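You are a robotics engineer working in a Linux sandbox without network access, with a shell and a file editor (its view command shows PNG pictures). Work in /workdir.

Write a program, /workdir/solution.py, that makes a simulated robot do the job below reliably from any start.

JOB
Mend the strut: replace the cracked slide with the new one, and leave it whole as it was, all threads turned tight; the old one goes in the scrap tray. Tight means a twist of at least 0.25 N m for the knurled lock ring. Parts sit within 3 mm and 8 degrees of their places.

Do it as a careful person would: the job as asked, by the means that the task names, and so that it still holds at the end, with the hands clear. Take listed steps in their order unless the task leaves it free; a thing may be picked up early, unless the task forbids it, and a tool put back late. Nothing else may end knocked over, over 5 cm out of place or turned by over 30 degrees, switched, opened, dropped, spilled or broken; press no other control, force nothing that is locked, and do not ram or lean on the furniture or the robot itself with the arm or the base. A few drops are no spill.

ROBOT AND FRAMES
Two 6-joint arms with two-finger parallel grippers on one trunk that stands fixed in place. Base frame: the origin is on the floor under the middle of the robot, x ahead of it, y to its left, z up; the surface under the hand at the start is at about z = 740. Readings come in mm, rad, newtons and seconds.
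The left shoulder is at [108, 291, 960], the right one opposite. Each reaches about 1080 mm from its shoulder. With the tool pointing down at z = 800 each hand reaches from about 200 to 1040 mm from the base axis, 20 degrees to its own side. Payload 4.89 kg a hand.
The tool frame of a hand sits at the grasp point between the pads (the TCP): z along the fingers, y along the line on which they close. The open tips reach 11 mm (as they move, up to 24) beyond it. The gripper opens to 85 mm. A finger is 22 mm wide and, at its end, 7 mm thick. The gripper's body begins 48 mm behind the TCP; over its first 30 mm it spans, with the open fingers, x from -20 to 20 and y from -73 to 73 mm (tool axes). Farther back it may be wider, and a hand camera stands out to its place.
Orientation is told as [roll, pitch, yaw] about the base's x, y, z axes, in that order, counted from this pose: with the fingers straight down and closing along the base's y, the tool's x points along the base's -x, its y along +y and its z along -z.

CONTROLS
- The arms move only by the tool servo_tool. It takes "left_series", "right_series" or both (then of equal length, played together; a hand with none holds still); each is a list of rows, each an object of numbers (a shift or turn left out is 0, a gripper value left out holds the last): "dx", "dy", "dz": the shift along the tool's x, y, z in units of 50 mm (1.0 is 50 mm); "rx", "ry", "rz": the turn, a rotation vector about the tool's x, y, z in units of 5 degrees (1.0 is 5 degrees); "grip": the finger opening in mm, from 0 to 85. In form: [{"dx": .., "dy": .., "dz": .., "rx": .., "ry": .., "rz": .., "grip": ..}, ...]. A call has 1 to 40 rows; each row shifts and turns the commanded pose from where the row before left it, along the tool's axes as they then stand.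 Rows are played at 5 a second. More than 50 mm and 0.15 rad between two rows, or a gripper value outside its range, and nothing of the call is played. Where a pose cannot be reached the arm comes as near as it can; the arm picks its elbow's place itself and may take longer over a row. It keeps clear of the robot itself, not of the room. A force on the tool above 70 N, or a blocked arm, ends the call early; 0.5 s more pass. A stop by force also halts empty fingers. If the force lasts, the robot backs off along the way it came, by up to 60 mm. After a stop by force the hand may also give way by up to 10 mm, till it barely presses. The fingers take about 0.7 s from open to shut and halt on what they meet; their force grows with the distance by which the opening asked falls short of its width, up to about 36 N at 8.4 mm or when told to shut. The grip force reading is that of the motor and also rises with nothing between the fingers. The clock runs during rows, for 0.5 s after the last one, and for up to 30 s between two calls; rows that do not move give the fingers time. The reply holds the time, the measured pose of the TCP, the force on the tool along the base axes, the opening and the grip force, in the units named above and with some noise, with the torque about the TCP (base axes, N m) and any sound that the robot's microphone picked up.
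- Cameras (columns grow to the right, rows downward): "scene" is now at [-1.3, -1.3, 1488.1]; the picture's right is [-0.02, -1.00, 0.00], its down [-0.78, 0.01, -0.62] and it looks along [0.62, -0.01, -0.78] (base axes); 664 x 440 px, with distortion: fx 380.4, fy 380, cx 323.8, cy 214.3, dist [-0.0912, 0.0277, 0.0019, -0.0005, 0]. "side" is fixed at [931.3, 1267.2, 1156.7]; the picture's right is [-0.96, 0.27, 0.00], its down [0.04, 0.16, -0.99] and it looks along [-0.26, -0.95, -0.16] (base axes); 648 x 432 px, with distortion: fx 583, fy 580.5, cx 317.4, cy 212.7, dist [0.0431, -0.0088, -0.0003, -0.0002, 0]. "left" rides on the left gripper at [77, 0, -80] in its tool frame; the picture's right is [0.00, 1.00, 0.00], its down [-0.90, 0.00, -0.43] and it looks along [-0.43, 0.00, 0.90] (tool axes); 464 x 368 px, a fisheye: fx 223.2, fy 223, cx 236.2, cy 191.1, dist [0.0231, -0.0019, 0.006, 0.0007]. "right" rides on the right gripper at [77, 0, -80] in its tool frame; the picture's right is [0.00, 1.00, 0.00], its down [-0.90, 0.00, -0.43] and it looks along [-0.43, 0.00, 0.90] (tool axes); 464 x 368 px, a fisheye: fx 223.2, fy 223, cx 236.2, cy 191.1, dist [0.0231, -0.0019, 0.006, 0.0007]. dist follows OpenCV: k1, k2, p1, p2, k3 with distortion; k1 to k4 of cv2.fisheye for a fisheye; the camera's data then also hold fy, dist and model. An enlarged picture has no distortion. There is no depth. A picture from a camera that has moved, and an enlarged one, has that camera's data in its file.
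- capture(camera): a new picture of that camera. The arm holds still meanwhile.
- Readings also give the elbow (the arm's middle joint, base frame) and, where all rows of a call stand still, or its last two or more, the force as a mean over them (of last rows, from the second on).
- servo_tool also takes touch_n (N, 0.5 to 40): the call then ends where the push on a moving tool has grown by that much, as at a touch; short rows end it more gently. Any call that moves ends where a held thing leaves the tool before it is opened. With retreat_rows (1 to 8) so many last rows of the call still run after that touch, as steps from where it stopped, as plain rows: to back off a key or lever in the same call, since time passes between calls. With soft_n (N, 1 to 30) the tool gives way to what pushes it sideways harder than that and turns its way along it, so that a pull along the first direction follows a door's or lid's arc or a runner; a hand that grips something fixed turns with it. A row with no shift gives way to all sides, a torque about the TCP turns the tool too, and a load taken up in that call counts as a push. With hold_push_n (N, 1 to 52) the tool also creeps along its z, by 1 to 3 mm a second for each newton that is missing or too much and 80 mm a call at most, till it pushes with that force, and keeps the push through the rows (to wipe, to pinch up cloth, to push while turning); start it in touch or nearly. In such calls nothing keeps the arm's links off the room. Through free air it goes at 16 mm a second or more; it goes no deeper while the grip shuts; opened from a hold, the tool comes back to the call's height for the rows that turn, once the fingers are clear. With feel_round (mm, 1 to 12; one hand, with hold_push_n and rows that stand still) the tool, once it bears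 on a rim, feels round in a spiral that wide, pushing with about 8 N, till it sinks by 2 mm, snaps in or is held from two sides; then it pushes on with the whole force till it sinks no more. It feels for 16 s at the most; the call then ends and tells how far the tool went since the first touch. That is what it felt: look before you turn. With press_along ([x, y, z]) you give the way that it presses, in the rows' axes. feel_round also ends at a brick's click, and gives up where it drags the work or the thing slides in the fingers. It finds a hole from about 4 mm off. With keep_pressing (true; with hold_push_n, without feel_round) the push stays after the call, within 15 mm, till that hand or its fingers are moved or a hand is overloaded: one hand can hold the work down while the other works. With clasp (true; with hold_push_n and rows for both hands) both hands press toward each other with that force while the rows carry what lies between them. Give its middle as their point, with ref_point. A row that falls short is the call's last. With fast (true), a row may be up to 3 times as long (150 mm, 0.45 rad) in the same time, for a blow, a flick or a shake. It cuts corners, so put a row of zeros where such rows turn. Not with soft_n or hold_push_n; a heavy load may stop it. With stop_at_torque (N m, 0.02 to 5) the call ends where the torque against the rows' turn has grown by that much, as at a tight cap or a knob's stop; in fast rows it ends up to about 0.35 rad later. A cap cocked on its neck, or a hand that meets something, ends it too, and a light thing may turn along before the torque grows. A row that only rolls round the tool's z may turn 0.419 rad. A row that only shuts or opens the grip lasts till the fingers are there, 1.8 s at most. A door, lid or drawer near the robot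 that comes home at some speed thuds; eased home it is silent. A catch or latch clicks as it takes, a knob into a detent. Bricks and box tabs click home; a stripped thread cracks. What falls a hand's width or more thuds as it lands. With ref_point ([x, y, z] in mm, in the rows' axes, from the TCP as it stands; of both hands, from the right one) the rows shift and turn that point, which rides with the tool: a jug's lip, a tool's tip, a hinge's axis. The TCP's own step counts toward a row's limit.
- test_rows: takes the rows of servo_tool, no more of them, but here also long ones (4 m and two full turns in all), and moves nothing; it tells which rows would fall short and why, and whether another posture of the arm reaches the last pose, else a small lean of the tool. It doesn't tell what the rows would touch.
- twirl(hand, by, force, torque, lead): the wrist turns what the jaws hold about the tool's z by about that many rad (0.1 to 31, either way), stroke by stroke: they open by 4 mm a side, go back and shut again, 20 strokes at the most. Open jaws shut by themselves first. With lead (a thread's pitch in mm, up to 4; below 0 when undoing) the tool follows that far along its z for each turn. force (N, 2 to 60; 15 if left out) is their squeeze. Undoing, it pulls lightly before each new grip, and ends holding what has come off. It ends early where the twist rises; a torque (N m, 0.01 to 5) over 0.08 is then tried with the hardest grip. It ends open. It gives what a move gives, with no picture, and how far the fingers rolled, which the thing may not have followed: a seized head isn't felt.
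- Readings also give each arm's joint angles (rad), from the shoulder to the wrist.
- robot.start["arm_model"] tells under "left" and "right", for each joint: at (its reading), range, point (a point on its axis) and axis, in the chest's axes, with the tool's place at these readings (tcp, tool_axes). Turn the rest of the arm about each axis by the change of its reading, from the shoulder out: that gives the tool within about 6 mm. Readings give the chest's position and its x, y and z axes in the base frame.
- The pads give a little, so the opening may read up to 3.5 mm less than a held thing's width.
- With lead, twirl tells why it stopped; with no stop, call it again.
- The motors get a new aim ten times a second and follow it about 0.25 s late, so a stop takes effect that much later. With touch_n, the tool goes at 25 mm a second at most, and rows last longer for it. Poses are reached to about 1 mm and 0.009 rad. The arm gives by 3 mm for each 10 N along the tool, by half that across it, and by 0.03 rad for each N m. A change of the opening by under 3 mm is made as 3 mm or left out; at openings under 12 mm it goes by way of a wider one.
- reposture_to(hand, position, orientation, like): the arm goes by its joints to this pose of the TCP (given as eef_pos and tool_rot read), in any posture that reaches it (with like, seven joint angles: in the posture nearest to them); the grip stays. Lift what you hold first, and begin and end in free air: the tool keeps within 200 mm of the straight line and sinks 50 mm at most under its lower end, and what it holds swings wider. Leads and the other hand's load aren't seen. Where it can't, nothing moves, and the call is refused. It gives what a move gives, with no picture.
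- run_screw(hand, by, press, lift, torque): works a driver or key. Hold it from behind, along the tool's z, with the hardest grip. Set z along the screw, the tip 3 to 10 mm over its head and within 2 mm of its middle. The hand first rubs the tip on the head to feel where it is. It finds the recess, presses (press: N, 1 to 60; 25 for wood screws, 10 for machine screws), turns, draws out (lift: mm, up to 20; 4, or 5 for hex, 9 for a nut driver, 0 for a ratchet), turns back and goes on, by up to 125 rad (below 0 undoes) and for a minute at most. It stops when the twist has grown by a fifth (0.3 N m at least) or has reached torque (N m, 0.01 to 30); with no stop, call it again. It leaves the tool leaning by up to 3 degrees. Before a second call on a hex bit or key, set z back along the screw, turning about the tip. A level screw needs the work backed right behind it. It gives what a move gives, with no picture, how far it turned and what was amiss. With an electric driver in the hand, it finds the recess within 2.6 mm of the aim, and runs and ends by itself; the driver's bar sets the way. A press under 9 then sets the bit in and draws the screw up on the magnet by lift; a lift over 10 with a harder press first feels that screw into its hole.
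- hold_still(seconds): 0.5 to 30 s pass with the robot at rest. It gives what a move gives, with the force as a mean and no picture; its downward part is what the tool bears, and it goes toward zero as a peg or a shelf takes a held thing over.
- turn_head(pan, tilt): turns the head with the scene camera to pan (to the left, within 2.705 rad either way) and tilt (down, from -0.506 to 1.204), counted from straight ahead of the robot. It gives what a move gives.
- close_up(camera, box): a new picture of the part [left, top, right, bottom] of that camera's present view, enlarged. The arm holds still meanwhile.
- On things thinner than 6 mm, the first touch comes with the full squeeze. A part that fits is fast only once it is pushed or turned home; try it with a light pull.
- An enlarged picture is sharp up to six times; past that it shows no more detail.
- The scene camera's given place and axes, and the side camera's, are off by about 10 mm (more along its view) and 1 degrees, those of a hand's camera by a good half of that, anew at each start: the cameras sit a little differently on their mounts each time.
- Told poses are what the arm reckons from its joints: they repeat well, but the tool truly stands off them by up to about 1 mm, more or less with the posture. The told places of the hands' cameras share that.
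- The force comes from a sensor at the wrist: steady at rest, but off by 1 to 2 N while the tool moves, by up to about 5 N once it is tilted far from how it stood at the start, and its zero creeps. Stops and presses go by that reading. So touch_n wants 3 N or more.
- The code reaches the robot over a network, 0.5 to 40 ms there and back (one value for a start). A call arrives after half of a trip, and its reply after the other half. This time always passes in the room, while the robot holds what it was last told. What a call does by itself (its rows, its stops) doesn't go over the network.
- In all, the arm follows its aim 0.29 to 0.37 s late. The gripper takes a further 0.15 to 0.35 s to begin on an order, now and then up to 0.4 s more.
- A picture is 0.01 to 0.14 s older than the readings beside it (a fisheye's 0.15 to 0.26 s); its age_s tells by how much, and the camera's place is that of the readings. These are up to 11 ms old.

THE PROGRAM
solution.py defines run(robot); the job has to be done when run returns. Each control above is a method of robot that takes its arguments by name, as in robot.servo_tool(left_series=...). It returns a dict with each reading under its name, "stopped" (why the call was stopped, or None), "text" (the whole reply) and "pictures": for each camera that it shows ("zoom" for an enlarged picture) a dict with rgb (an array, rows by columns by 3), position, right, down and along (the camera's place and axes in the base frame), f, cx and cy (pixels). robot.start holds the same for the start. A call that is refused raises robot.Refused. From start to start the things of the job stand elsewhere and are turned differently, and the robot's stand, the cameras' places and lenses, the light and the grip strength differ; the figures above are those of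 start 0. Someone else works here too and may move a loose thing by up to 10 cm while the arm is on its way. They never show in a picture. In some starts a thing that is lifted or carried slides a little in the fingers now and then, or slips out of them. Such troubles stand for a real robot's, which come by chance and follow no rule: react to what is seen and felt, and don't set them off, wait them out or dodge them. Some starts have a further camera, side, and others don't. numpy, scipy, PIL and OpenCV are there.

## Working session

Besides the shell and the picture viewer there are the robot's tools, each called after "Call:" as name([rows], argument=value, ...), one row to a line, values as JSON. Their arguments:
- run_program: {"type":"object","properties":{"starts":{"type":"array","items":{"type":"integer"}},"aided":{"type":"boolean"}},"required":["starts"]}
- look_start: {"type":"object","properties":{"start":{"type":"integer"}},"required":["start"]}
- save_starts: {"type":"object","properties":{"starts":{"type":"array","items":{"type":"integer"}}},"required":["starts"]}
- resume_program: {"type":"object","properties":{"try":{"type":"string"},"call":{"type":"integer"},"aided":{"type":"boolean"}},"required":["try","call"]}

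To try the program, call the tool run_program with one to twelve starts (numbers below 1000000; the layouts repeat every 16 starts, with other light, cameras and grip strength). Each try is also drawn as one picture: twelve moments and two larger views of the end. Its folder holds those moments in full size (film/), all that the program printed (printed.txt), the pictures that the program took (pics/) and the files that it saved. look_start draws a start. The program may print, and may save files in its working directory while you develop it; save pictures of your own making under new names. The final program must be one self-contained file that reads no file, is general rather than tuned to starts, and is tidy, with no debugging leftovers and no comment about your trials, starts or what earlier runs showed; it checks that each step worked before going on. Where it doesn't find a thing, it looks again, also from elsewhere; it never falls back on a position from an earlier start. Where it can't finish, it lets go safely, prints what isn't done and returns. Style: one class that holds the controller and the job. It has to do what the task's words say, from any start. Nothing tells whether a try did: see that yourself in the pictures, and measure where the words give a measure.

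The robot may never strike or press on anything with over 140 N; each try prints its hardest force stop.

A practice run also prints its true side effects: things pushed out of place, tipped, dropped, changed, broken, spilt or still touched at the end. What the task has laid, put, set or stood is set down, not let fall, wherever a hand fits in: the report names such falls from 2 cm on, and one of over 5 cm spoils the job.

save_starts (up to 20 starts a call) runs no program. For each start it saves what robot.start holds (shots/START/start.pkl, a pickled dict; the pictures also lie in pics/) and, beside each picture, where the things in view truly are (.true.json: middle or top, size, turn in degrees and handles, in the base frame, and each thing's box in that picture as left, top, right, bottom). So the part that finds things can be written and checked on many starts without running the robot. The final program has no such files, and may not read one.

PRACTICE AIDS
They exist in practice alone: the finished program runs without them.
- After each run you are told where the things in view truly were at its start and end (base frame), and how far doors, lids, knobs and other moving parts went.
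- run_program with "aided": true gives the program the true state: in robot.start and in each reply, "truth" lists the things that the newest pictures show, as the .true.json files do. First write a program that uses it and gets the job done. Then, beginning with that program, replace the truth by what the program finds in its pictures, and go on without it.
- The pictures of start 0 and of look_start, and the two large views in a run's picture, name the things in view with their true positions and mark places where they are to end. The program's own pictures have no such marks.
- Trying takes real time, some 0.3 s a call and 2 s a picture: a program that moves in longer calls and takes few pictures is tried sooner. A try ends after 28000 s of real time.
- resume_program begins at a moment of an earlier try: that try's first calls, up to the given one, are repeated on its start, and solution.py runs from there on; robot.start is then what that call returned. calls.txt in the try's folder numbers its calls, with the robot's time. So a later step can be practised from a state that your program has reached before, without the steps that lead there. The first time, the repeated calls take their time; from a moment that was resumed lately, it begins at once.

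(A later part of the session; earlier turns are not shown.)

```bash
cd /workdir && cat src/g_job* src/h_run*; cat dev/dev.py dev/x3.py dev/x4.py
```

```text
    # ------------------------------------------------------------ the ring's thread

    def stroke_range(self):
        """The yaws between which the hand can turn over the post, the clockwise end first."""
        def free(yaw):
            return self.clear(self.over_ring(yaw), 50, 2, ["ring", "collar"])

        yaws = np.degrees(np.arctan2(*(self.at(0, 0, 0) - self.shoulder())[1::-1])) + np.arange(-130, 131, 10)
        runs = [list(run) for usable, run in groupby(yaws, free) if usable]
        longest = max(runs, key=len, default=[])
        if len(longest) < 4:
            raise RuntimeError("the hand has no room to turn the ring")
        return longest[0], longest[-1]

    def over_ring(self, yaw, rise=0):
        return frame(self.at(0, 0, 147 + rise), yaw) @ DOWN

    def regrip_ring(self, yaw, rise=0):
        """Lets go of the ring and takes it again at that yaw."""
        self.held = None
        self.grip(50)
        self.spin(self.over_ring(yaw, rise), 0.4)
        self.force_zero = self.read("ft_force")
        self.grip(0)
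        if abs(self.width() - 38) > 4:
            raise RuntimeError("the fingers have missed the ring")

    def unscrew(self):
        """Turns the ring until it comes off its thread at a light pull."""
        low, high = self.stroke_range()
        rise, lead = self.poses["ring"][2, 3] - self.seat("ring")[2, 3], PITCH * (high - low) / 360
        rise = rise * (rise > 2)
        for _ in range(int(8 * 360 / (high - low))):
            self.regrip_ring(low)
            gain = min(lead, max(THREAD - rise, 0))
            self.spin(self.over_ring(high, gain), 0.3)
            rise += gain
            if gain < lead:
                if self.ease(self.eased_off(self.over_ring(high, gain + 10), UP), 11, 1.5) < 4:
                    self.held, self.held_width = "ring", self.width()
                    self.hold = inv(self.over_ring(0, gain)) @ frame(self.at(*SEATS["ring"]) + rise * UP)
                    self.feed(14 * UP, (12, 20), 5, 3)
                    self.spin(self.over_ring(np.clip(self.heading(), low, high), gain + 24), 0.3)
                    self.poses["ring"] = self.tool() @ self.hold
                    return
                self.go(self.over_ring(high, gain))
        raise RuntimeError("the ring does not come off its thread")

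    def tighten(self):
        """Runs the ring down its thread and turns it tight."""
        low, high = self.stroke_range()
        rise, lead = self.poses["ring"][2, 3] - self.seat("ring")[2, 3], PITCH * (high - low) / 360
        self.grip(50)
        self.travel(self.over_ring(high, HOVER))
        self.go(self.over_ring(high, rise), 10)
        for stroke in range(int(8 * 360 / (high - low))):
            self.regrip_ring(high, rise)
            rise = max(rise - lead, 0)
            self.go(self.over_ring(high, rise - 0.5), rest=0)
            if self.spin(self.over_ring(low, rise - 0.5), 0.25 if rise > 1.5 else 0.12, stop_at_torque=0.12):
                if self.twist_home((low + high) / 2 + 7 * (stroke % 4)):
                    self.release()
                    self.poses["ring"] = self.seat("ring")
                    self.fast.add("ring")
                    return
        raise RuntimeError("the ring does not get tight")

    def twist_home(self, yaw):
        """Turns the ring on with the hardest grip. Returns whether the twist rose to what makes it tight."""
        self.regrip_ring(yaw)
        self.reading = self.robot.twirl(hand=self.hand, by=0.6, force=60, torque=TIGHT, lead=PITCH)
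        self.use(self.hand)
        return "rose to the torque" in str(self.reading["stopped"])

    # ------------------------------------------------------------ taking apart

    def draw_off(self, name):
        """Draws the held part clear of the strut."""
        self.fast.discard(name)
        self.doubted.discard(name)
        if name == "ring" and self.poses[name][2, 3] < self.seat(name)[2, 3] + THREAD + 3:
            self.unscrew()
        if name == "cap":
            self.shift(12 * UP, 2, rest=1)
        clear = {"pin": (0, 32, 0), "tube": (0, 0, 40)}.get(name, (0, 0, POST_TOP + 18 - SEATS[name][2]))
        by = apply(self.seat(name), clear) - (self.tool() @ self.hold)[:3, 3]
        way = self.strut[:3, 1] if name == "pin" else UP
        if by @ way > 3 and not self.feed(way * (by @ way), (12, 20, 30, 40), 5, 3):
            raise RuntimeError(f"the {name} is stuck")
        self.check_grip()

    def fetch(self, name, *goals):
        """Takes the part from wherever it is, in a grasp that also suits the goals."""
        if name not in self.poses:
            self.hunt(name, self.at(0, 0, 0))
        for _ in range(8):
            grasp = self.grasp_for(name, self.poses[name], *goals) if self.poses[name][2, 2] > 0.9 else None
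            if grasp is None:
                self.rearrange(name)
            elif self.take(name, grasp):
                if self.on_strut(name):
                    return self.draw_off(name)
                self.shift(40 * UP, 10, rest=1)
                return self.check_grip()
        raise RuntimeError(f"the {name} can't be brought into a good grasp")

    def remove(self, name):
        if self.on_strut(name) or name not in self.poses or norm(self.middle(name)[:2] - self.at(60, 0, 0)[:2]) < 60:
            self.fetch(name)
            self.park()

    def sight_tray(self):
        """Measures the tray from above; where it isn't seen, looks along the whole mat."""
        spots = [self.poses["tray"][:3, 3]] if "tray" in self.poses else []
        for spot in [*spots, *[self.at(u, 30, 0) for u in (-250, 100, 400)]]:
            view = self.look_at(spot, 330, self.heading() - 90) or self.look_at(spot, 330, self.heading())
            if view and self.find_furniture("tray", [view]):
                return
        raise RuntimeError("the scrap tray can't be found")

    def in_tray(self, name):
        return {name, "tray"} <= set(self.poses) and all(abs(apply(inv(self.poses["tray"]), self.middle(name))) < [60, 45, 32])

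    def scrap(self, name):
        """Sets the old slide down in the scrap tray."""
        self.fetch(name)
        self.sight_tray()
        self.check_grip()
        lying = resting(name, PARTS[name].rests[0])
        self.set_down([frame(apply(self.poses["tray"], (x, 0, 4)), self.heading() + yaw) @ lying
                       for x in (0, -15, 15) for yaw in around(30)])
        self.inspect(name)
        self.sight_tray()
        if not self.in_tray(name):
            raise RuntimeError("the old slide is not in the tray")

    # ------------------------------------------------------------ putting together

    def require_clear(self, name, pose):
        if not self.approachable(name, pose @ inv(self.hold), self.width()):
            raise RuntimeError(f"the {name} has slid too far in the fingers")

    def slip_on(self, name):
        """Slips the held part over the post and down to its seat."""
        seat = frame(UP * UNFAST.get(name, 0)) @ self.seat(name)
        over = frame(UP * (self.at(0, 0, POST_TOP) - seat[:3, 3])[2]) @ seat
        for _ in range(3):
            self.bring(frame(20 * UP) @ over)
            self.require_clear(name, seat)
            self.go(frame(5 * UP) @ over @ inv(self.hold), 5, rest=1)
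            if self.feed(-15 * UP, (7, 7) if name == "new slide" else (8, 13, 18), 1.5, 3):
                home = (seat @ inv(self.hold))[2, 3]
                if self.feed(UP * min(home + 6 - self.aim[2, 3], -1), (6, 8, 8, 10), 5, 3):
                    self.feed(UP * (home - 4 - self.aim[2, 3]), (3, 5, 8), 1, 6)
                    return self.release()
            self.poses[name] = over @ frame((0, 0, 10))
            self.draw_off(name)
        raise RuntimeError(f"the {name} does not go down the post")

    def press_cap(self):
        """Presses on the cap with the shut fingertips, ever harder till it snaps home."""
        top = self.seat("cap") @ frame((0, 0, 54 + finger_reach(0)))
        tools = [top @ frame(yaw=yaw) @ DOWN for yaw in around(30)]
        tool = next((tool for tool in tools if self.clear(tool, 0, 2, ["cap"])), tools[0])
        self.travel(frame(30 * UP) @ tool)
        self.grip(0)
        self.force_zero = self.read("ft_force")
        self.ease(tool, 4, 2)
        for force in (15, 22, 30, 40, 51):
            if "cap" not in self.fast and self.tool()[2, 3] > tool[2, 3] - 6:
                self.play([], rest=5, hold_push_n=force)
        self.shift(UP * (tool[2, 3] + 40 - self.aim[2, 3]), 5)
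        self.grip(44)

    def sight_fork(self, views):
        """The slide's pose as it shows in the same picture as the part that has to go into its fork."""
        pose = frame(self.at(*SEATS["new slide"]), yaw_of(self.poses["new slide"]))
        pose[:2, 3] = self.poses["new slide"][:2, 3]
        score, seen = self.match("new slide", views, [pose @ frame(yaw=yaw) for yaw in range(-12, 13, 2)],
                                 plane_grid((0, 0, 0), 1, 1).reshape(-1, 3), (0, 0, 0), None, [0.3, 0.5, 0.2, 0.002, 0.002, 0.02], 0.7)
        self.report("fork", score, seen)
        self.poses["new slide"] = seen if score > FOUND else pose
        return self.poses["new slide"]

    def hook_tongue(self, error):
        """Brings a corner of the tongue into the slot and against one cheek, so that the slide swings along with it."""
        fork = self.poses["new slide"]
        side = -1 if (inv(self.strut) @ fork)[1, 0] > 0.05 else 1
        views = self.bring(entry(fork, -8, -5 * side, SKEW * side))
        self.require_clear("tube", self.seat("tube"))
        fork = self.sight_fork(views)
        outside, inside = (entry(fork, depth, side * (0.6 * depth + error), SKEW * side) @ inv(self.hold) for depth in (-4, 2.5))
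        self.go(outside, 2)
        if self.ease(inside, 4, 0.7) < 2:
            self.poses["new slide"] = fork = fork @ frame(yaw=side * (4 + 1.3 * error))
            self.go(entry(fork, 4) @ inv(self.hold), 2, turn=0.03, rest=1)
            if self.ease(entry(fork, 26) @ inv(self.hold), 4, 1.5) < 4:
                return True
        self.go(entry(fork, -8) @ inv(self.hold), 3, turn=0.05, rest=1)
        return False

    def lay_tube(self):
        """Slides the tube's tongue into the fork from its open end, and then lowers the tube into the cradle."""
        for error in (0, 0, 1, -1, 0, 2, -2):
            if self.hook_tongue(error):
                seat = frame(self.poses["new slide"][:3, 3], self.heading()) @ frame((30, 0, 16))
                short = seat @ frame((-1, 0, 0))
                self.go(frame(14 * UP) @ short @ inv(self.hold), 1, turn=0.015, rest=1)
                self.poses["new slide"] = seat @ frame((-30, 0, -16))
                height = self.lower(short)
                if height < 8:
                    self.go(frame((height + 0.5) * UP) @ seat @ inv(self.hold), 1, rest=1)
                    return self.release()
                self.shift(30 * UP, 4, rest=1)
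        raise RuntimeError("the tube does not go into the fork")

    def push_pin(self):
        """Pushes the pin through the fork and the tongue, up to its flange."""
        for u, z in ((0, 0), (0, 0), (0, 0.9), (0, -0.9), (0.9, 0), (-0.9, 0)):
            views = self.bring(self.poses["new slide"] @ frame((30, 32, 16)))
            self.require_clear("pin", self.seat("pin"))
            goal = self.sight_fork(views) @ frame((30 + u, -2, 16 + z)) @ inv(self.hold)
            way = -self.strut[:3, 1]
            self.go(frame(-29 * way) @ goal, 3)
            if self.feed(29 * way, (7, 10, 10, 10), 1.5, 3.5):
                return self.release()
            self.go(frame(-34 * way) @ goal, 4, rest=1)
        self.doubted.add("tube")
        raise RuntimeError("the pin does not go through its holes")

    def inspect(self, name):
        """Looks at a part that has just been let go."""
        views = [self.close_look(name)]
        self.travel(self.beside(self.aim))
        views.append(self.close_look(name))
        if not self.sight(name, views):
            self.hunt(name, self.middle(name))

    def sits_right(self, name, rise=0):
        if name not in self.poses or name in self.doubted:
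            return False
        offset = inv(self.seat(name)) @ self.poses[name]
        axis = {"pin": 1, "spacer": 2, "ring": 2}.get(name, 0)
        turn = angle_between(offset[:3, axis], np.eye(3)[axis])
        turn = min(turn, 180 - turn) if name == "cap" else turn
        return norm(offset[:3, 3] - rise * UP) < 2.6 and turn < {"pin": 6, "tube": 2}.get(name, 4)

    def install(self, name):
        """Puts the part in its place on the strut, makes it fast and checks that it sits right."""
        rises = [0] if name in self.fast else np.arange(UNFAST.get(name, 0) + 1)
        if not any(self.sits_right(name, rise) for rise in rises):
            self.fetch(name, *self.fitting_poses(name))
            if name == "tube":
                self.lay_tube()
            elif name == "pin":
                self.push_pin()
            else:
                self.slip_on(name)
            self.inspect(name)
        if name in UNFAST and name not in self.fast and any(self.sits_right(name, rise) for rise in rises):
            if name == "ring":
                self.tighten()
            else:
                self.press_cap()
            self.inspect(name)
        if not self.done(name):
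            raise RuntimeError(f"the {name} does not sit right")

    def done(self, name):
        if name == "old slide":
            return self.in_tray(name)
        return self.sits_right(name) and (name in self.fast or name not in UNFAST)

    # ------------------------------------------------------------ the job

    def recover(self):
        """After a step has failed: leaves the hand empty and above the work, and finds what it held."""
        name, self.held = self.held, None
        self.play([], grip=0 if name else None)
        if name and self.width() > self.held_width - 5:
            self.held, self.poses[name] = name, self.tool() @ self.hold
            if self.on_strut(name):
                self.draw_off(name)
            return self.park()
        place = self.tool()[:3, 3]
        self.grip(min(max(self.width() + GAPE, 40), 85))
        self.shift(np.clip(self.at(0, 0, 230)[2] - place[2], 0, HOVER) * UP, 15)
        if name:
            self.hunt(name, place)

    def next_step(self):
        """The next (action, part), by how things are known to stand; None once all is done."""
        wrong = self.left_undone()
        if not wrong:
            return None
        name = wrong[0]
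        if name == "old slide" and name in self.poses and not self.on_strut(name):
            return self.scrap, name
        over = STACK[1:] if "slide" in name else STACK[STACK.index(name) + 1:]
        over = [other for other in over if self.on_strut(other)]
        if over:
            return self.remove, over[-1]
        return self.scrap if name == "old slide" else self.install, name

    def attempt(self, action, name):
        """Does a step, and recovers from what goes wrong in it."""
        for step in (lambda: action(name), self.recover, self.recover, self.let_go):
            try:
                return step()
            except (RuntimeError, self.robot.Refused) as trouble:
                print(f"{name}: {trouble}")
        raise RuntimeError(f"no way to go on with the {name}")

    def review(self, names):
        """Measures once more the parts that later steps may have shifted."""
        for name in names:
            if not self.sight(name, self.close_views(self.middle(name), PARTS[name].size + 20)):
                self.hunt(name, self.middle(name))

    def work(self):
        self.find_strut()
        self.survey()
        if not self.found_loose("new slide", self.overview, self.at(300, 0, 0), []):
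            self.hunt("new slide", self.at(300, 0, 0))
        self.mend()

    def mend(self):
        """Works step by step until all is done, and still is so at a last look."""
        tries = Counter()
        while step := self.next_step():
            tries[step] += 1
            if tries[step] > 8:
                raise RuntimeError(f"too many tries with the {step[1]}")
            self.attempt(*step)
            if not self.next_step():
                self.review(("collar", "pin", "old slide"))

    def let_go(self):
        """Puts down by feel what the hand may still hold, on a free spot if it gets there, and lifts the hand clear."""
        name = self.held
        if name:
            spots = islice(self.free_spots(name, PARTS[name].rests[0]), 20)
            routes = (self.route(frame(45 * UP) @ placing(name, spot, self.hold, self.width())) for spot in spots)
            poses = next(filter(None, routes), [])
            self.held = None
            self.poses.pop(name, None)
            self.play(poses)
            self.force_zero = self.read("ft_force")
            self.ease(frame(UP * (BENCH - self.aim[2, 3])) @ self.aim, 4, 2)
        self.release()

    def left_undone(self):
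        return [name for name in ["old slide", *MENDED] if self.strut is None or not self.done(name)]


def run(robot):
    mender = Mender(robot)
    try:
        mender.work()
        print("The strut is mended, and the old slide is in the scrap tray.")
    except (RuntimeError, robot.Refused) as trouble:
        print(f"Stopped: {trouble}. Not in place: {', '.join(mender.left_undone())}.")
        mender.let_go()


# ================= dev helpers
import pickle, time, builtins, traceback
LOG=None
def print(*a,**k): builtins.print(*a,**k,file=LOG,flush=True)
np.set_printoptions(precision=2,suppress=True,linewidth=200)
TN={'old slide':'cracked slide','new slide':'new slide','tube':'brace tube','pin':'brace pin','spacer':'spacer sleeve','collar':'strap collar','ring':'knurled lock ring','cap':'eye cap','tray':'scrap tray','leaflet':'strut leaflet'}
def ypr(T): return Rotation.from_matrix(T[:3,:3]).as_euler('xyz',degrees=True)[::-1].round(1)
class Dev(Mender):
    def __init__(s,robot):
        super().__init__(robot); s.views=[]; s.T={}; s.tag=''; s.note(robot.start)
        for f in ('capture','close_up'):
            def wrap(g):
                def h(**k):
                    r=g(**k); s.note(r); return r
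                return h
            try: setattr(robot,f,wrap(getattr(robot,f)))
            except Exception as e: print('nowrap',e)
    def note(s,r):
        for t in r.get('truth',[]) or []:
            if 'centre' in t: s.T[t['name']]=t
    def view(s,picture):
        v=super().view(picture)
        s.views.append(dict(picture,tool=s.tool(),width=s.width(),tag=s.tag,mount=s.mount,gain=s.gain,poses=dict(s.poses),held=s.held,hold=s.hold,truth=dict(s.T),strut=s.strut))
        return v
    def truth(s,*names):
        for n in names:
            t=s.T.get(TN[n])
            if t: print('   T',n,apply(inv(s.strut),t['centre']).round(1),round((t['yaw']-s.heading())%360-180,1),t['tilt'])
    def rel(s,T):
        t=inv(s.strut)@T; return f'{t[:3,3].round(1)} {ypr(t)}'
    def log(s,tag):
        r=s.reading
        extra=[l for l in r['text'].split('\n') if not l.startswith(('t:','left','right','chest','head','truth','stops so'))]
        print(f"{r['t']:.1f} {tag}: p",s.rel(s.tool()@DOWN) if s.strut is not None else '','F',((s.strut[:3,:3].T if s.strut is not None else np.eye(3))@s.read('ft_force')).round(1),'Mz',s.read('ft_torque')[2],'w',s.width(),' | '.join(x[:70] for x in extra))
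    def save(s): pickle.dump(s.views,open('views.pkl','wb'))
    def report(s,*a):
        if (isinstance(a[0],str) and a[0]=='last'):
            if a[2]<0.75*a[1]: print(f'    last {a[1]:.2f} {a[2]:.2f}')
        elif isinstance(a[0],str): print('   ',*[s.rel(x) if getattr(x,'shape',0)==(4,4) else np.round(x,2) if not isinstance(x,str) else x for x in a])
        else:
            P=s.tool()@s.hold; f=lambda Q:(lambda d:np.r_[d[:3],np.degrees(d[3:])].round(1))(untwist(inv(s.tool()@frame((0,0,15)))@Q@inv(P)@s.tool()@frame((0,0,15))))
            print(f'    inhand {s.held} kept {a[0]:.2f} {f(a[1])} slid {a[2]:.2f} {f(a[3])} d {a[2]-a[0]:.2f}')
    def match_on_post(s,n,*a):
        r=super().match_on_post(n,*a); print(f'    post {n} {r[0]:.2f} {s.rel(r[1])}',s.err(n,r[1])); return r
    def match_loose(s,n,*a):
        r=super().match_loose(n,*a); print(f'    loose {n} {r[0]:.2f} {s.rel(r[1])}',s.err(n,r[1])); return r
    def err(s,n,P):
        t=s.T.get(TN[n]); c={'tube':(94,0,0),'pin':(0,10.7,0),'collar':(-10.3,0,7),'cap':(0,0,27),'old slide':(13.7,0,15),'new slide':(13.7,0,15)}.get(n,PARTS[n].middle)
        if not t: return ''
        return f"err {(s.strut[:3,:3].T@(apply(P,c)-t['centre'])).round(1)} {(yaw_of(P)-t['yaw'])%360-180:.0f} tilt {t['tilt']}"
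    def recover(s):
        s.log('  RECOVER held %s'%s.held); return super().recover()
    def ease(s,goal,force,step):
        r=super().ease(goal,force,step)
        if r>1.5: s.log(f'  ease f{force} short {r:.1f}')
        return r
    def attempt(s,step,name):
        print(f"== {s.reading['t']:.0f}s {step.__name__} {name}"); s.tag=step.__name__+' '+name
        s.states.append(dict(t=s.reading['t'],step=s.tag,hand=s.hand,strut=s.strut,mount=s.mount,gain=s.gain,lens=dict(s.lens,rgb=np.zeros(s.lens['rgb'].shape,np.uint8)),poses=dict(s.poses),room=s.room.astype(np.uint8),bench=s.bench,aim=s.aim,fast=set(s.fast))); pickle.dump(s.states,open('states.pkl','wb'))
        try: return super().attempt(step,name)
        finally: s.save()
    states=[]
    def restore(s,blob):
        import zlib,base64
        d=pickle.loads(zlib.decompress(base64.b64decode(blob))); d.pop('t'); d.pop('step'); s.__dict__.update(d)
        if s.room.shape[0]==201:
            r=np.zeros((449,449),np.uint8); r[24:425,24:425]=cv2.resize(s.room,(401,401)); s.room=r
            rim=max(cv2.findContours((r>0).astype(np.uint8),cv2.RETR_EXTERNAL,cv2.CHAIN_APPROX_SIMPLE)[0],key=cv2.contourArea)
            s.bench=cv2.erode(cv2.fillConvexPoly(np.zeros_like(r),cv2.convexHull(rim),1),np.ones((9,9)))
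    def play(s,*a,**k):
        try: r=super().play(*a,**k)
        except RuntimeError: s.log('  play LOST '); raise
        t=s.reading['text']
        if 'heard' in t or (r and ('touch_n' not in k or 'changed by as much' not in r)): s.log('  play '+str(r)[:110])
        return r

def guarded(m,f):
    global LOG; LOG=open('log.txt','w'); t0=time.process_time()
    try: f()
    except Exception as e: print(traceback.format_exc()); builtins.print('FAILED',repr(e)[:100])
    m.save(); print('cpu',time.process_time()-t0,'t',m.reading['t'])
def _ms(s,n,*a):
    r=Mender.match_seated(s,n,*a); print(f'    seated {n} {r[0]:.2f} {s.rel(r[1])}',s.err(n,r[1])); return r
Dev.match_seated=_ms
def _th(s,*a):
    r=Mender.twist_home(s,*a); print('    twirl',r,s.reading['stopped']); return r
Dev.twist_home=_th
def _hk(s,*a):
    r=Mender.hook_tongue(s,*a)
    if not r: print('    HOOK MISS')
    return r
Dev.hook_tongue=_hk
def run(robot):
    m=Dev(robot); guarded(m,m.work)
def run(robot):
    m=Dev(robot); m.restore(BLOB); guarded(m,m.mend)
```

```bash
cd /workdir && ls runs | tail -12; for s in 0 2 3 9 12 14; do echo "#### $s"; awk '/install pin/{p=1} /install spacer/{p=0} p' runs/037_start$s/log.txt | cut -c1-170; done
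```

```text
033_start10
034_start4
035_start4
036_start4
037_start0
037_start11
037_start12
037_start13
037_start14
037_start2
037_start3
037_start9
#### 0
== 489s install pin
    loose pin 0.70 [-28.8  91.    7.9] [ 1.5 -0.1  0.1] err [0.  0.4 0.9] 1 tilt 90
    inhand pin kept 0.71 [-0.1 -0.5  0.   1.4 -0.3 -0.1] slid 0.72 [-1.  -0.5  1.3  0.8 -0.8  0.1] d 0.01
    fork 0.8 [-0.5 -0.8 52. ] [7.7 0.  0. ]
516.2   ease f7 short 7.6: p [26.2 42.1 89.4] [-82.1 -15.   -0.5] F [0.2 1.5 1.2] Mz -0.02 w 14.8 
518.8   ease f10 short 7.7: p [25.7 42.2 89.5] [-81.8 -14.8  -0.1] F [-0.9  1.6 -0.9] Mz -0.08 w 14.8 
521.3   ease f10 short 7.6: p [25.9 42.1 89.6] [-82.1 -14.6  -0.3] F [ 0.1  2.1 -0.3] Mz -0.02 w 14.8 
523.8   ease f10 short 8.1: p [25.8 42.6 89. ] [-81.7 -15.2  -0.4] F [-0.9  2.1  1.1] Mz -0.09 w 14.8 
    inhand pin kept 0.70 [-0.  -0.2  0.   0.6 -0.3 -0.1] slid 0.71 [-0.4 -0.1  0.5  0.8 -0.5 -0.1] d 0.00
    fork 0.68 [ 0.3  0.  51.9] [3.5 0.  0. ]
533.5   ease f7 short 21.9: p [28.7 55.2 89. ] [-86.  -14.5  -0.3] F [-0.9  0.9 -0.7] Mz -0.03 w 14.8 
536.7   ease f10 short 15.8: p [28.7 49.1 89.2] [-86.  -14.5  -0.3] F [-0.8  0.7 -0.5] Mz -0.02 w 14.8 
540.2   ease f10 short 8.1: p [28.6 41.4 89.1] [-86.1 -14.5  -0.4] F [-1.8  4.1  1.8] Mz -0.08 w 14.8 
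542.8   ease f10 short 7.8: p [28.8 41.1 89.1] [-86.1 -14.2  -0.3] F [-2.   4.4  1.7] Mz -0.09 w 14.8 
    inhand pin kept 0.71 [-0.   0.2  0.   0.7 -0.4 -0.2] slid 0.70 [-0.3  0.3  0.5  0.8 -0.7 -0.2] d -0.01
    fork 0.69 [ 0.2  1.4 52. ] [2.4 0.1 0. ]
    loose pin 0.67 [30.4  1.2 67.8] [ 3.1 -0.7 -1.6] err [-0.5  1.2  0.6] 0 tilt 94
    seated pin 0.63 [29.3  0.6 68. ] [ 1.1 -0.  -3.6] err [-1.1  0.6  0.3] -2 tilt 94
#### 2
== 609s install pin
    loose pin 0.62 [-28.1  90.5   7.9] [ 0.6 -0.   0.2] err [ 2.   1.  -0.3] -0 tilt 90
    inhand pin kept 0.62 [ 0.1  1.3  0.2  3.3  0.2 -0.9] slid 0.65 [-2.1  1.3  2.7  1.8 -1.  -0.4] d 0.02
    fork 0.58 [ 0.6  0.4 51.9] [ 4.5  0.1 -0. ]
635.5   ease f7 short 6.8: p [26.6 41.  89.3] [-85.8 -15.2  -0.3] F [-4.5  1.7  2.8] Mz -0.08 w 14.8 
638.2   ease f10 short 6.9: p [26.5 41.1 89. ] [-85.8 -15.6  -0.2] F [-4.8  1.6  2.2] Mz -0.08 w 14.8 
640.9   ease f10 short 6.7: p [26.6 40.9 89.1] [-85.7 -15.4  -0.3] F [-3.3  1.8  2.8] Mz -0.05 w 14.8 
643.5   ease f10 short 6.8: p [26.6 41.  89. ] [-85.7 -15.4  -0.2] F [-4.6  1.1  2.5] Mz -0.09 w 14.8 
    inhand pin kept 0.62 [-0.2  0.5 -0.   2.9 -0.2 -0.6] slid 0.64 [-1.9  0.5  1.8  1.9 -1.  -0.1] d 0.02
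    fork 0.66 [ 0.6  0.4 51.9] [ 2.8  0.1 -0. ]
653.3   ease f7 short 21.2: p [27.6 54.7 89.1] [-87.  -15.4  -0.4] F [-4.5 -0.6  4.6] Mz -0.1 w 14.8 
657.8   ease f10 short 7.1: p [27.1 40.6 88.8] [-87.  -15.2  -0.3] F [-4.8  2.2  4.7] Mz -0.02 w 14.8 
660.6   ease f10 short 6.8: p [26.9 40.3 89.4] [-87.  -14.6  -0.2] F [-1.4  1.4  2.6] Mz 0.07 w 14.8 
663.3   ease f10 short 6.9: p [26.8 40.4 89.2] [-87.3 -15.2  -0.1] F [-1.1  3.9  1.8] Mz 0.05 w 14.8 
    inhand pin kept 0.65 [-0.1  0.2  0.1  1.9  0.1 -0.4] slid 0.66 [-1.4  0.2  1.5  1.3 -0.6 -0.1] d 0.01
    fork 0.59 [ 0.4 -0.5 51.9] [ 2.9  0.1 -0. ]
674.7   ease f7 short 7.9: p [27.  40.7 89.9] [-86.9 -15.4  -0.3] F [-0.5  0.2  1.8] Mz 0.05 w 14.8 
677.4   ease f10 short 8.0: p [26.8 40.8 90.2] [-86.8 -15.4  -0.1] F [-2.   0.9  1.7] Mz -0.01 w 14.8 
680.0   ease f10 short 7.9: p [26.9 40.7 90.3] [-87.  -15.3  -0.2] F [-0.8  1.3  1.8] Mz 0.03 w 14.8 
682.8   ease f10 short 7.7: p [27.1 40.6 89.1] [-86.6 -15.5  -0.5] F [-3.3  1.7  3. ] Mz -0.05 w 14.8 
    inhand pin kept 0.67 [-0.1  0.2  0.1  1.8 -0.1 -0.4] slid 0.67 [-1.2  0.2  1.3  1.1 -0.7 -0.2] d 0.00
    fork 0.69 [ 0.5  0.5 51.9] [ 3.3  0.1 -0. ]
692.4   ease f7 short 21.2: p [27.3 55.2 88.9] [-86.3 -14.9  -0.2] F [-1.6  0.3  3.2] Mz 0.05 w 14.8 
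695.1   ease f10 short 21.2: p [27.6 55.2 88.6] [-86.4 -15.3  -0.5] F [-3.7  0.7  4.8] Mz -0.01 w 14.8 
697.8   ease f10 short 21.2: p [27.4 55.2 88.5] [-86.2 -15.2  -0.6] F [-3.8  0.8  4.3] Mz -0.02 w 14.8 
700.4   ease f10 short 19.8: p [27.1 53.8 88.8] [-86.5 -15.3  -0.5] F [-4.2  0.   4.3] Mz -0.11 w 14.8 
    inhand pin kept 0.66 [-0.1  0.8  0.1  1.9 -0.1 -0.6] slid 0.67 [-1.6  0.7  1.8  1.1 -0.7 -0.4] d 0.01
    fork 0.53 [ 0.5  0.5 52. ] [ 3.1  0.1 -0. ]
709.5   ease f7 short 20.8: p [27.5 55.  89.1] [-86.9 -14.9  -0.1] F [-3.5  1.3  2.3] Mz -0.03 w 14.8 
714.0   ease f10 short 6.4: p [27.1 40.5 89.4] [-87.  -14.8  -0.2] F [-1.4  1.   2.5] Mz 0.06 w 14.8 
716.7   ease f10 short 6.2: p [27.  40.3 89.8] [-87.  -14.3  -0.2] F [-0.9  1.2  2.4] Mz 0.06 w 14.8 
719.5   ease f10 short 6.1: p [26.8 40.1 89.8] [-87.1 -14.1  -0.2] F [-1.3  0.8  2.4] Mz 0.07 w 14.8 
    inhand pin kept 0.67 [-0.   0.   0.1 -0.3 -0.1  0.3] slid 0.70 [-1.1  0.1  1.2  0.5 -0.6  0.1] d 0.03
    fork 0.68 [ 0.7  1.9 51.8] [-2.1  0.1 -0. ]
    loose pin 0.61 [29.7  0.1 67.2] [-1.1 -1.  -1.7] err [ 2.2  0.6 -1.3] -0 tilt 94
    seated pin 0.61 [29.9 -0.2 67.8] [-0.4 -0.1 -3.8] err [ 2.3  0.3 -1.1] 1 tilt 94
#### 3
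== 475s install pin
    loose pin 0.71 [-29.   89.8   7.7] [ 1.  -0.   0.2] err [-0.7  0.   0.8] -0 tilt 90
    inhand pin kept 0.72 [ 0.1 -0.7  0.1 -0.7 -0.1  0.1] slid 0.72 [-0.6 -0.7  0.9 -0.4 -0.5 -0.1] d 0.01
    fork 0.65 [-1.4 -1.4 51.9] [ 4.3  0.  -0.1]
498.6   ease f7 short 22.6: p [26.7 54.9 89.1] [-85.9 -15.   -0. ] F [-0.6 -0.1  0.2] Mz 0.03 w 14.7 
502.9   ease f10 short 8.4: p [27.3 40.8 89.4] [-85.8 -14.8   0.5] F [3.  1.8 2.2] Mz 0.07 w 14.7 
505.4   ease f10 short 8.4: p [27.6 40.7 89.3] [-85.6 -14.7  -0. ] F [1.4 3.4 1.7] Mz 0.04 w 14.7 
507.9   ease f10 short 8.5: p [27.6 40.8 89.2] [-85.7 -15.1  -0.1] F [3.9 3.1 1.3] Mz 0.13 w 14.7 
    inhand pin kept 0.74 [-0.2 -0.1  0.   0.8 -0.2 -0.2] slid 0.74 [-0.7 -0.2  0.6  0.1 -0.4 -0. ] d 0.01
    fork 0.69 [-0.3 -0.4 52. ] [ 6.5  0.  -0.1]
517.9   ease f7 short 13.8: p [25.9 48.3 89.1] [-83.7 -14.4   0.1] F [-0.4  0.1  0. ] Mz 0.03 w 14.7 
521.3   ease f10 short 6.7: p [26.8 41.2 89.1] [-83.6 -14.8  -0.4] F [-0.   0.6  1.4] Mz 0.02 w 14.7 
523.8   ease f10 short 6.5: p [26.7 41.  89.3] [-83.7 -14.7   0.1] F [-0.   1.6  0.1] Mz 0.03 w 14.7 
526.3   ease f10 short 6.4: p [26.9 40.8 89.5] [-83.6 -14.6   0.1] F [1.1 3.4 2.1] Mz 0.03 w 14.7 
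    inhand pin kept 0.74 [0.2 0.  0.2 0.3 0.1 0.1] slid 0.75 [-0.6  0.   1.1  0.2 -0.3  0.2] d 0.01
    fork 0.64 [-0.2  0.5 52. ] [ 2.9  0.1 -0.1]
    loose pin 0.67 [30.1  0.4 67.3] [ 3.3 -0.8 -1.9] err [-1.2  0.4 -0. ] -1 tilt 94
    seated pin 0.63 [29.2  0.  67.8] [ 1.3 -0.  -4.1] err [-1.8  0.1  0. ] -3 tilt 94
#### 9
== 464s install pin
    loose pin 0.75 [-28.1  89.5   7.8] [ 1.1  0.  -0.1] err [0.  1.2 0.6] 0 tilt 90
    inhand pin kept 0.60 [ 0.3 -0.7 -0.  -1.2  0.1  0.4] slid 0.61 [ 0.5 -0.7 -0.3 -0.9  0.2  0.3] d 0.00
    fork 0.67 [-0.7  1.7 52.1] [2.6 0.  0. ]
491.1   ease f7 short 5.4: p [28.5 39.5 89.7] [-87.6 -14.6  -0.2] F [0.4 0.4 0.3] Mz -0.02 w 14.8 
493.5   ease f10 short 5.1: p [28.6 39.2 89.5] [-87.4 -14.9  -0.4] F [1.5 1.9 0.8] Mz -0.04 w 14.8 
496.2   ease f10 short 4.4: p [28.6 38.5 90. ] [-88.  -14.6   0.2] F [0.  0.1 0.4] Mz -0.02 w 14.8 
498.7   ease f10 short 3.4: p [29.  37.5 90.1] [-87.9 -14.5  -0.2] F [ 0.3 -0.1  0.8] Mz -0.02 w 14.8 
    loose pin 0.59 [30.2  6.  67.6] [ 1.8 -0.4 -1. ] err [0.3 2.6 0.2] -0 tilt 95
    seated pin 0.25 [29.3  0.2 68. ] [ 0.2 -0.  -3.2] err [-0.3 -3.2  0.3] -2 tilt 95
pin: the pin does not sit right
503.9   RECOVER held None: p [ 88.6  39.6 164.5] [-87.9 -14.5  -0.2] F [-0.6 -0.3  0.4] Mz 0.0 w 28.9 
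== 509s install pin
    loose pin 0.71 [29.8  5.5 67.8] [ 1.8 -1.4 -2.7] err [-0.1  2.1  0.1] -0 tilt 95
    seated pin 0.24 [29.3  0.2 68.1] [ 0.3 -0.  -3.1] err [-0.4 -3.2  0.3] -2 tilt 95
    inhand pin kept 0.61 [ 0.4 -0.7  0.  -3.4 -1.5  0.9] slid 0.60 [-0.1 -0.8  0.9 -3.9 -2.3  1. ] d -0.01
    fork 0.62 [-1.3  0.8 52. ] [-3.   0.1  0. ]
529.0   ease f7 short 26.4: p [31.3 56.1 88.6] [-92.7 -13.7   0.1] F [0.6 0.4 0.4] Mz 0.01 w 14.8 
531.5   ease f10 short 25.9: p [31.1 55.6 89. ] [-92.3 -13.7   0.1] F [2.  0.8 1.6] Mz 0.09 w 14.8 
533.9   ease f10 short 25.7: p [31.6 55.4 89.2] [-92.7 -13.6  -0. ] F [1.8 2.1 0.9] Mz 0.07 w 14.8 
536.4   ease f10 short 25.6: p [31.5 55.4 89. ] [-92.7 -13.8  -0.3] F [1.1 2.7 1.6] Mz 0.04 w 14.8 
    inhand pin kept 0.58 [ 0.3 -0.5  0.1 -3.6 -0.4  0.7] slid 0.57 [ 0.  -0.6  0.5 -4.3 -0.9  0.7] d -0.01
    fork 0.74 [-1.2 -0.7 52. ] [0.4 0.1 0. ]
544.1   ease f7 short 26.1: p [29.  55.7 88.9] [-89.3 -13.4   0.1] F [-0.1 -0.4  0.7] Mz 0.0 w 14.8 
548.6   ease f10 short 2.4: p [29.3 32.  89.7] [-89.5 -13.    0.1] F [1.2 6.6 1.3] Mz -0.06 w 14.8 
    loose pin 0.65 [29.9 -0.2 67.7] [ 1.2 -0.5 -1.5] err [0.1 2.1 0.2] 0 tilt 94
    seated pin 0.71 [29.6 -0.6 67.9] [ 0.7 -0.1 -3.8] err [-0.1  1.6  0. ] -0 tilt 94
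#### 12
== 461s install pin
    loose pin 0.66 [-29.6  90.1   7.8] [ 0.4 -0.1 -0. ] err [-0.  -1.3  1.3] 0 tilt 90
    inhand pin kept 0.67 [ 0.   0.4  0.1  0.6 -0.2  0. ] slid 0.68 [-0.6  0.4  0.9  0.4 -0.5  0.2] d 0.02
    fork 0.7 [ 0.6 -1.6 51.9] [4.3 0.1 0.1]
486.6   ease f7 short 23.3: p [28.1 54.8 88.9] [-85.6 -15.1   0.1] F [1.1 0.4 0.2] Mz -0.04 w 14.7 
489.1   ease f10 short 22.9: p [27.8 54.5 89.2] [-85.7 -15.1   0.1] F [0.1 0.4 0.3] Mz -0.06 w 14.7 
493.4   ease f10 short 8.8: p [27.8 40.4 89.2] [-85.8 -15.1   0.1] F [-2.4  2.8  2.1] Mz -0.12 w 14.7 
496.0   ease f10 short 8.6: p [27.7 40.2 89.2] [-85.8 -15.    0.3] F [-2.9  3.7  1.5] Mz -0.16 w 14.7 
    inhand pin kept 0.68 [ 0.3 -0.4  0.1  1.  -0.2 -0.2] slid 0.69 [-0.2 -0.5  0.7  0.4 -0.5  0. ] d 0.00
    fork 0.68 [ 0.5  0.  51.9] [3.8 0.  0.1]
505.4   ease f7 short 21.4: p [28.3 54.  89.5] [-85.9 -14.7  -0. ] F [0.3 1.  0.7] Mz -0.03 w 14.7 
507.8   ease f10 short 20.9: p [28.4 53.5 89.2] [-86.2 -14.8  -0.1] F [-2.   1.9  2.4] Mz -0.12 w 14.7 
512.1   ease f10 short 7.5: p [28.2 40.1 89.3] [-86.  -14.8  -0. ] F [-1.9  2.9  2.4] Mz -0.13 w 14.7 
514.8   ease f10 short 7.4: p [28.  40.  89.3] [-85.9 -14.7   0.3] F [-3.1  3.   2. ] Mz -0.2 w 14.7 
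    inhand pin kept 0.65 [-0.5  0.4 -0.1  0.7 -0.3 -0.1] slid 0.67 [-1.2  0.4  0.7  0.4 -0.6  0.1] d 0.01
    fork 0.62 [ 0.6  0.2 51.9] [2.3 0.1 0.1]
    loose pin 0.61 [30.4  0.1 67.4] [ 2.5 -0.9 -1.6] err [ 0.2 -0.7  0.8] -0 tilt 94
    seated pin 0.62 [29.7 -0.3 67.9] [ 0.9 -0.1 -4. ] err [-0.3 -1.1  0.8] -2 tilt 94
#### 14
== 459s install pin
    loose pin 0.71 [-28.8  90.2   8.3] [ 0.7 -0.   0.3] err [ 0.  -0.4  1. ] -0 tilt 90
    inhand pin kept 0.59 [ 0.4 -0.8 -0.  -0.9 -0.6  0.4] slid 0.59 [ 0.2 -0.9  0.4 -0.3 -0.9  0.5] d -0.00
    fork 0.72 [-0.3 -1.5 51.9] [4.3 0.1 0. ]
482.6   ease f7 short 23.4: p [28.1 55.3 89.6] [-85.7 -14.3  -0.3] F [ 0.1  0.4 -0.3] Mz 0.01 w 14.7 
485.7   ease f10 short 17.6: p [27.8 49.5 90. ] [-85.9 -14.3  -0.4] F [-0.7  1.7 -0.2] Mz 0.03 w 14.7 
488.0   ease f10 short 16.4: p [27.9 48.3 89.7] [-85.6 -14.7  -0.2] F [-1.3  0.9  1.4] Mz -0.05 w 14.7 
491.6   ease f10 short 8.7: p [28.1 40.6 90.2] [-85.6 -14.2  -0.6] F [ 0.2  1.5 -0.5] Mz -0.01 w 14.7 
    inhand pin kept 0.60 [ 0.3 -0.2  0.1  1.1 -0.2 -0. ] slid 0.60 [-0.  -0.3  0.5 -0.  -0.5  0.4] d -0.00
    fork 0.66 [-0.4 -0.  52. ] [4.9 0.  0. ]
500.6   ease f7 short 21.6: p [27.8 55.  89.6] [-85.1 -14.3  -0.6] F [-1.3  0.4  0. ] Mz -0.02 w 14.7 
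503.7   ease f10 short 15.4: p [27.7 48.8 89.4] [-84.7 -14.6  -0.5] F [-1.4 -0.4  2.1] Mz -0.03 w 14.7 
507.1   ease f10 short 8.0: p [27.3 41.3 89.5] [-84.5 -14.4  -0.3] F [-1.   1.7  1.7] Mz -0.05 w 14.7 
509.4   ease f10 short 7.6: p [27.6 40.9 89.8] [-84.8 -14.   -0.3] F [-2.3  4.   2.5] Mz -0.08 w 14.7 
    inhand pin kept 0.59 [-0.2  0.1 -0.   0.6 -0.3 -0.2] slid 0.60 [-0.7 -0.   0.7 -0.7 -0.8  0.2] d 0.00
    fork 0.65 [-0.5 -0.  52. ] [3.3 0.  0. ]
    loose pin 0.65 [29.9  1.2 68.7] [ 3.1 -0.8 -1.6] err [-0.5  0.4  1.1] -1 tilt 94
    seated pin 0.61 [28.9  0.2 68.1] [ 1.4 -0.  -3.6] err [-1.2 -0.6  0.1] -3 tilt 94
```

```bash
cd /workdir && awk '/install ring/{p=1} /install cap/{p=0} p' runs/037_start14/log.txt | cut -c1-190 | head -70; cat dev/off.py; cat dev/t11.py
```

```text
== 602s install ring
    loose ring 0.66 [-86.6  -0.3   0.9] [-0.   0.1  0.8] err [-1.2 -1.2  0.5] -146 tilt 0
612.7   ease f6 short 7.8: p [-85.7  -1.1  33.2] [-0.1 -0.2  0.3] F [-0.9  1.1  1. ] Mz -0.01 w 52.9 
ring: something is in the way at the ring
612.7   RECOVER held None: p [-85.7  -1.1  33.2] [-0.1 -0.2  0.3] F [-0.9  1.1  1. ] Mz -0.01 w 52.9 
== 617s install ring
    loose ring 0.66 [-86.7  -0.1   1. ] [0.  0.4 0.8] err [-1.2 -1.   0.6] -146 tilt 0
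625.8   ease f6 short 8.3: p [-86.3  -0.8  33.8] [-0.   0.3  1. ] F [-0.7  0.8  0.6] Mz 0.0 w 52.9 
ring: something is in the way at the ring
625.8   RECOVER held None: p [-86.3  -0.8  33.8] [-0.   0.3  1. ] F [-0.7  0.8  0.6] Mz 0.0 w 52.9 
== 630s install ring
    loose ring 0.65 [-86.7  -0.1   0.9] [0.  0.5 0.9] err [-1.2 -1.1  0.6] -146 tilt 0
638.9   ease f6 short 7.8: p [-86.2  -1.   33.3] [-0.  0.  1.] F [-0.5  0.8  0.9] Mz 0.0 w 52.9 
ring: something is in the way at the ring
638.9   RECOVER held None: p [-86.2  -1.   33.3] [-0.  0.  1.] F [-0.5  0.8  0.9] Mz 0.0 w 52.9 
== 643s install ring
    loose ring 0.66 [-86.8  -0.2   1.1] [0.  0.5 1. ] err [-1.2 -1.1  0.7] -146 tilt 0
652.1   ease f6 short 8.1: p [-85.3  -1.3  33.7] [0.  0.4 0.7] F [-0.2  0.8  2. ] Mz 0.01 w 52.9 
ring: something is in the way at the ring
652.1   RECOVER held None: p [-85.3  -1.3  33.7] [0.  0.4 0.7] F [-0.2  0.8  2. ] Mz 0.01 w 52.9 
== 656s install ring
    loose ring 0.64 [-86.7  -0.2   0.8] [0.  0.4 1.1] err [-1.2 -1.2  0.4] -146 tilt 0
665.6   ease f6 short 7.7: p [-86.1  -1.   33. ] [ 0.1 -0.1  0.6] F [-0.9  0.8  0.8] Mz 0.0 w 52.9 
ring: something is in the way at the ring
665.6   RECOVER held None: p [-86.1  -1.   33. ] [ 0.1 -0.1  0.6] F [-0.9  0.8  0.8] Mz 0.0 w 52.9 
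== 670s install ring
    loose ring 0.65 [-86.8  -0.2   0.9] [0.  0.4 1. ] err [-1.3 -1.1  0.5] -146 tilt 0
679.1   ease f6 short 8.3: p [-85.7  -1.4  33.7] [0.1 0.3 1.1] F [-0.8  0.5  0.6] Mz -0.02 w 52.9 
ring: something is in the way at the ring
679.1   RECOVER held None: p [-85.7  -1.4  33.7] [0.1 0.3 1.1] F [-0.8  0.5  0.6] Mz -0.02 w 52.9 
== 683s install ring
    loose ring 0.66 [-86.8  -0.1   1.2] [0.  0.4 1. ] err [-1.3 -1.   0.8] -146 tilt 0
692.5   ease f6 short 8.1: p [-86.9  -0.9  33.8] [0.1 0.6 1. ] F [-0.6  0.1  0.6] Mz 0.0 w 52.9 
ring: something is in the way at the ring
692.5   RECOVER held None: p [-86.9  -0.9  33.8] [0.1 0.6 1. ] F [-0.6  0.1  0.6] Mz 0.0 w 52.9 
== 697s install ring
    loose ring 0.64 [-86.9  -0.3   1.2] [0.  0.9 0.9] err [-1.3 -1.2  0.8] -146 tilt 0
    loose ring 0.66 [-86.   -0.5   0.5] [-0.   0.6  0.5] err [-0.5 -1.3  0.2] -146 tilt 0
    loose ring 0.69 [-86.7  -0.2   1. ] [-0.   0.3  0.7] err [-1.2 -1.1  0.6] -146 tilt 0
    inhand ring kept 0.70 [ 0.1 -0.5 -0.1 -0.  -0.   0. ] slid 0.72 [-0.2 -0.6  0.3 -0.  -0.9  0. ] d 0.02
742.1   ease f3 short 5.2: p [ 39.2 153.   28.3] [-20.    0.1  -0.1] F [ 0.1  0.5 -0.1] Mz 0.0 w 38.0 
    loose ring 0.63 [ 39.4 152.2   0.9] [-0.   0.   0.2] err [-0.9 -1.4  0.5] -146 tilt 0
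    inhand ring kept 0.60 [ 1.   0.   0.7 -0.   0.1  0. ] slid 0.71 [ 0.  -0.1  2.  -0.   1.2  0. ] d 0.10
772.8   ease f3 short 7.4: p [  0.1  -0.2 151.6] [ 0.1 -1.2  0.1] F [-2.9  1.6 -0.4] Mz -0.01 w 36.1 
775.3   ease f5 short 5.4: p [ -0.5   0.2 149.6] [ 0.1 -1.2  0.1] F [-3.2  3.5 -0.3] Mz 0.0 w 36.1 
    post ring 0.60 [ -0.3   0.  122.9] [ 0.1 -0.   0. ] err [-0.5 -1.5  0.6] -144 tilt 0
852.2   play stopped in row 8 (left hand): the torque grew by the amount asked; the commanded pose is now the measured one: p [ -0.2   0.3 147.4] [19.7  0.   0.1] F [-0.5  1.1  1.3] Mz -0.11
    twirl True the twist at the wrist rose to the torque asked for
    post ring 0.66 [ -0.5   0.2 118.1] [-0.  -0.   0.1] err [-0.7 -1.3 -0.3] -137 tilt 0
import sys,glob,pickle,json
exec(''.join(open(f).read() for f in sorted(glob.glob('/workdir/src/*.py')))+open('/workdir/dev/dev.py').read())
src=open('/workdir/dev/vt.py').read(); exec(src[src.index('def overlay'):src.index("exec(open('/workdir/src/c_models")])
class Off(Dev):
    def __init__(s,run):
        s.V=pickle.load(open(f'/workdir/runs/{run}/views.pkl','rb')); s.views=[]
    def load(s,*idx):
        vs=[]
        for i in idx:
            p=s.V[i]; v=dict(p); v['pose']=camera_pose(p)@p['mount']; v['edges']=edge_maps(p['rgb']); v['hand']=[(gripper(round(p['width'])),p['tool'])]; vs.append(v)
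        s.poses=dict(p['poses']); s.strut=p['strut']; s.held=p['held']; s.hold=p['hold'].copy(); s.T=p['truth']; s.tool=lambda:p['tool']; s.width=lambda:p['width']; s.zoom=lambda *a:vs[-1]
        s.mount=p['mount']
        return vs
    def find(s,tag,held=None): return [i for i,v in enumerate(s.V) if tag in v['tag'] and (held is None or bool(v['held'])==held)]
    def draw(s,v,sc=1,box=None,edges=False):
        th=[(SHAPES[n],P) for n,P in s.poses.items() if n!=s.held and n!='leaflet']
        if s.held: th.append((SHAPES[s.held],s.tool()@s.hold))
        im=overlay(v,th,sc=sc,edges=edges)
        return im if box is None else im[int(box[1]*sc):int(box[3]*sc),int(box[0]*sc):int(box[2]*sc)]
exec(open('dev/off.py').read())
class Sim(Mender):
    """planning only"""
    def __init__(s,run,step,k=0):
        S=pickle.load(open(f'/workdir/runs/{run}/states.pkl','rb')); d=dict([x for x in S if x['step']==step][k]); d.pop('t'); d.pop('step')
        s.held=None; s.hold=np.eye(4); s.fast=set(); s.__dict__.update(d); s.reading={'chest position':[0,0,960]}; s.w=85
    def width(s): return s.w
    def tool(s): return s.aim
    rel=Dev.rel
if __name__=='__main__' and len(sys.argv)==1:
    m=Sim('023_start3','install spacer')
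    n='ring'; g=m.grasp_for(n,m.seat(n)); m.aim=frame(40*UP)@m.poses[n]@g.pose; m.held=n; m.hold=inv(g.pose); m.w=36
    goal=frame(UP*(POST_TOP+18-118))@m.seat(n)@g.pose
    st=m.stage(goal); print(m.rel(st@DOWN),m.rel(m.aim@DOWN))
    load=(SHAPES[n],m.hold)
    for dz in (0,30,60,100,150):
        print(dz,[m.clear(frame(dz*UP)@m.aim,36,mg,load=load) for mg in (-3,1,10,20)],[m.clear(frame(dz*UP)@st,36,mg,load=load) for mg in (-3,1,10,20)])
    print(m.route(st) is None); m.aim=st; print(m.route(goal) is None)
    for mg in (1,5,10,15,20): print(mg,m.clear(goal,36,mg,load=load))
```

```bash
cd /workdir && ls runs/037_start14 runs/037_start14/film | head -40; grep -n -E "^ *[0-9]+" runs/037_start14/calls.txt | awk '$0 ~ / 6(0[5-9]|1[0-3])\./' | cut -c1-220 | head; awk '/install collar/{p=1} /install ring/{p=0} p' runs/037_start14/log.txt | cut -c1-190 | head; grep -n -B2 -A12 "remove ring" runs/037_start14/log.txt | cut -c1-170
```

```text
runs/037_start14:
calls.txt
film
film.png
log.txt
pics
printed.txt
solution.py
states.pkl
views.pkl

runs/037_start14/film:
00_0s.png
01_56s.png
02_86s.png
03_123s.png
04_183s.png
05_231s.png
06_322s.png
07_408s.png
08_561s.png
09_769s.png
10_855s.png
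11_973s.png
334:334 606.4 s servo_tool
335:335 606.4 s close_up
336:336 608.1 s servo_tool
337:337 608.2 s close_up
338:338 609.4 s servo_tool
339:339 611.7 s servo_tool
340:340 612.7 s servo_tool
341:341 613.7 s servo_tool
== 563s install collar
    loose collar 0.67 [121.  151.4   0.4] [-0.2 -0.1 -0. ] err [-0.4 -0.8 -0. ] -0 tilt 0
    inhand collar kept 0.61 [ 0.3 -0.7 -0.4 -0.  -0.1 -0.2] slid 0.63 [ 1.1 -0.7 -1.3 -0.   0.2 -0.2] d 0.02
597.0   ease f3 short 4.6: p [  0.   -0.1 129.4] [-0.2  0.  -0.1] F [-0.1  0.3 -0.2] Mz -0.01 w 30.4 
    post collar 0.67 [ -0.5  -0.7 104.1] [-0.7  0.1  0.1] err [-0.3 -1.3 -0.2] -1 tilt 0
10-    inhand cap kept 0.67 [ 0.2 -0.6  0.6  0.  -0.1  0.1] slid 0.73 [-0.5 -0.7  1.5  0.1 -0.5  0.1] d 0.06
11-95.5   ease f3 short 5.4: p [-61.5 159.5  27.3] [ 0.   0.  -0.1] F [-0.8  0.6  0.1] Mz 0.01 w 30.4 
12:== 99s remove ring
13-    post ring 0.61 [ -0.4  -0.3 118.1] [ 0. -0.  0.] err [-0.6 -1.8 -0.2] -0 tilt 0
14-156.1   ease f11 short 9.1: p [  0.5   0.5 148.6] [66.  -0.  -0.2] F [ 0.8  3.1 -0.9] Mz -0.01 w 38.0 
15-170.6   ease f11 short 1.6: p [  0.1   0.7 155.4] [66.  -0.   0.1] F [ 2.4  2.4 -3.1] Mz -0.02 w 37.5 
16-178.4   play LOST : p [-84.9  -0.7  67.6] [-0.3  0.3  0. ] F [-0.4 -0.2 -0.6] Mz 0.0 w 0.0 stopped in row 9 (left hand): the held thing left the tool; the comman
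17-ring: the ring has left the fingers
18-178.4   RECOVER held ring: p [-84.9  -0.7  67.6] [-0.3  0.3  0. ] F [-0.4 -0.2 -0.6] Mz 0.0 w 0.0 stopped in row 9 (left hand): the held thing left the tool; the comma
19-    loose ring 0.63 [-86.2  -0.1   0.9] [-0.  -0.   0.7] err [-0.8 -1.   0.5] -146 tilt 0
20-    loose ring 0.60 [-86.2  -0.1   0.9] [180.   -0.   -0.6] err [-0.8 -1.   0.5] 34 tilt 0
21-    loose ring 0.15 [-90.3  13.8  17.7] [16.9  0.1 91. ] err [-2.5  5.4  9.1] -129 tilt 0
22-    loose ring 0.15 [-84.6  -1.2  17.1] [-121.3   -0.    87.4] err [-5.9  2.1  9.1] 93 tilt 0
23-== 199s remove collar
24-    post collar 0.67 [ -0.6  -0.2 104.2] [-0.3  0.2  0.1] err [-0.4 -0.9 -0.1] -0 tilt 0
```

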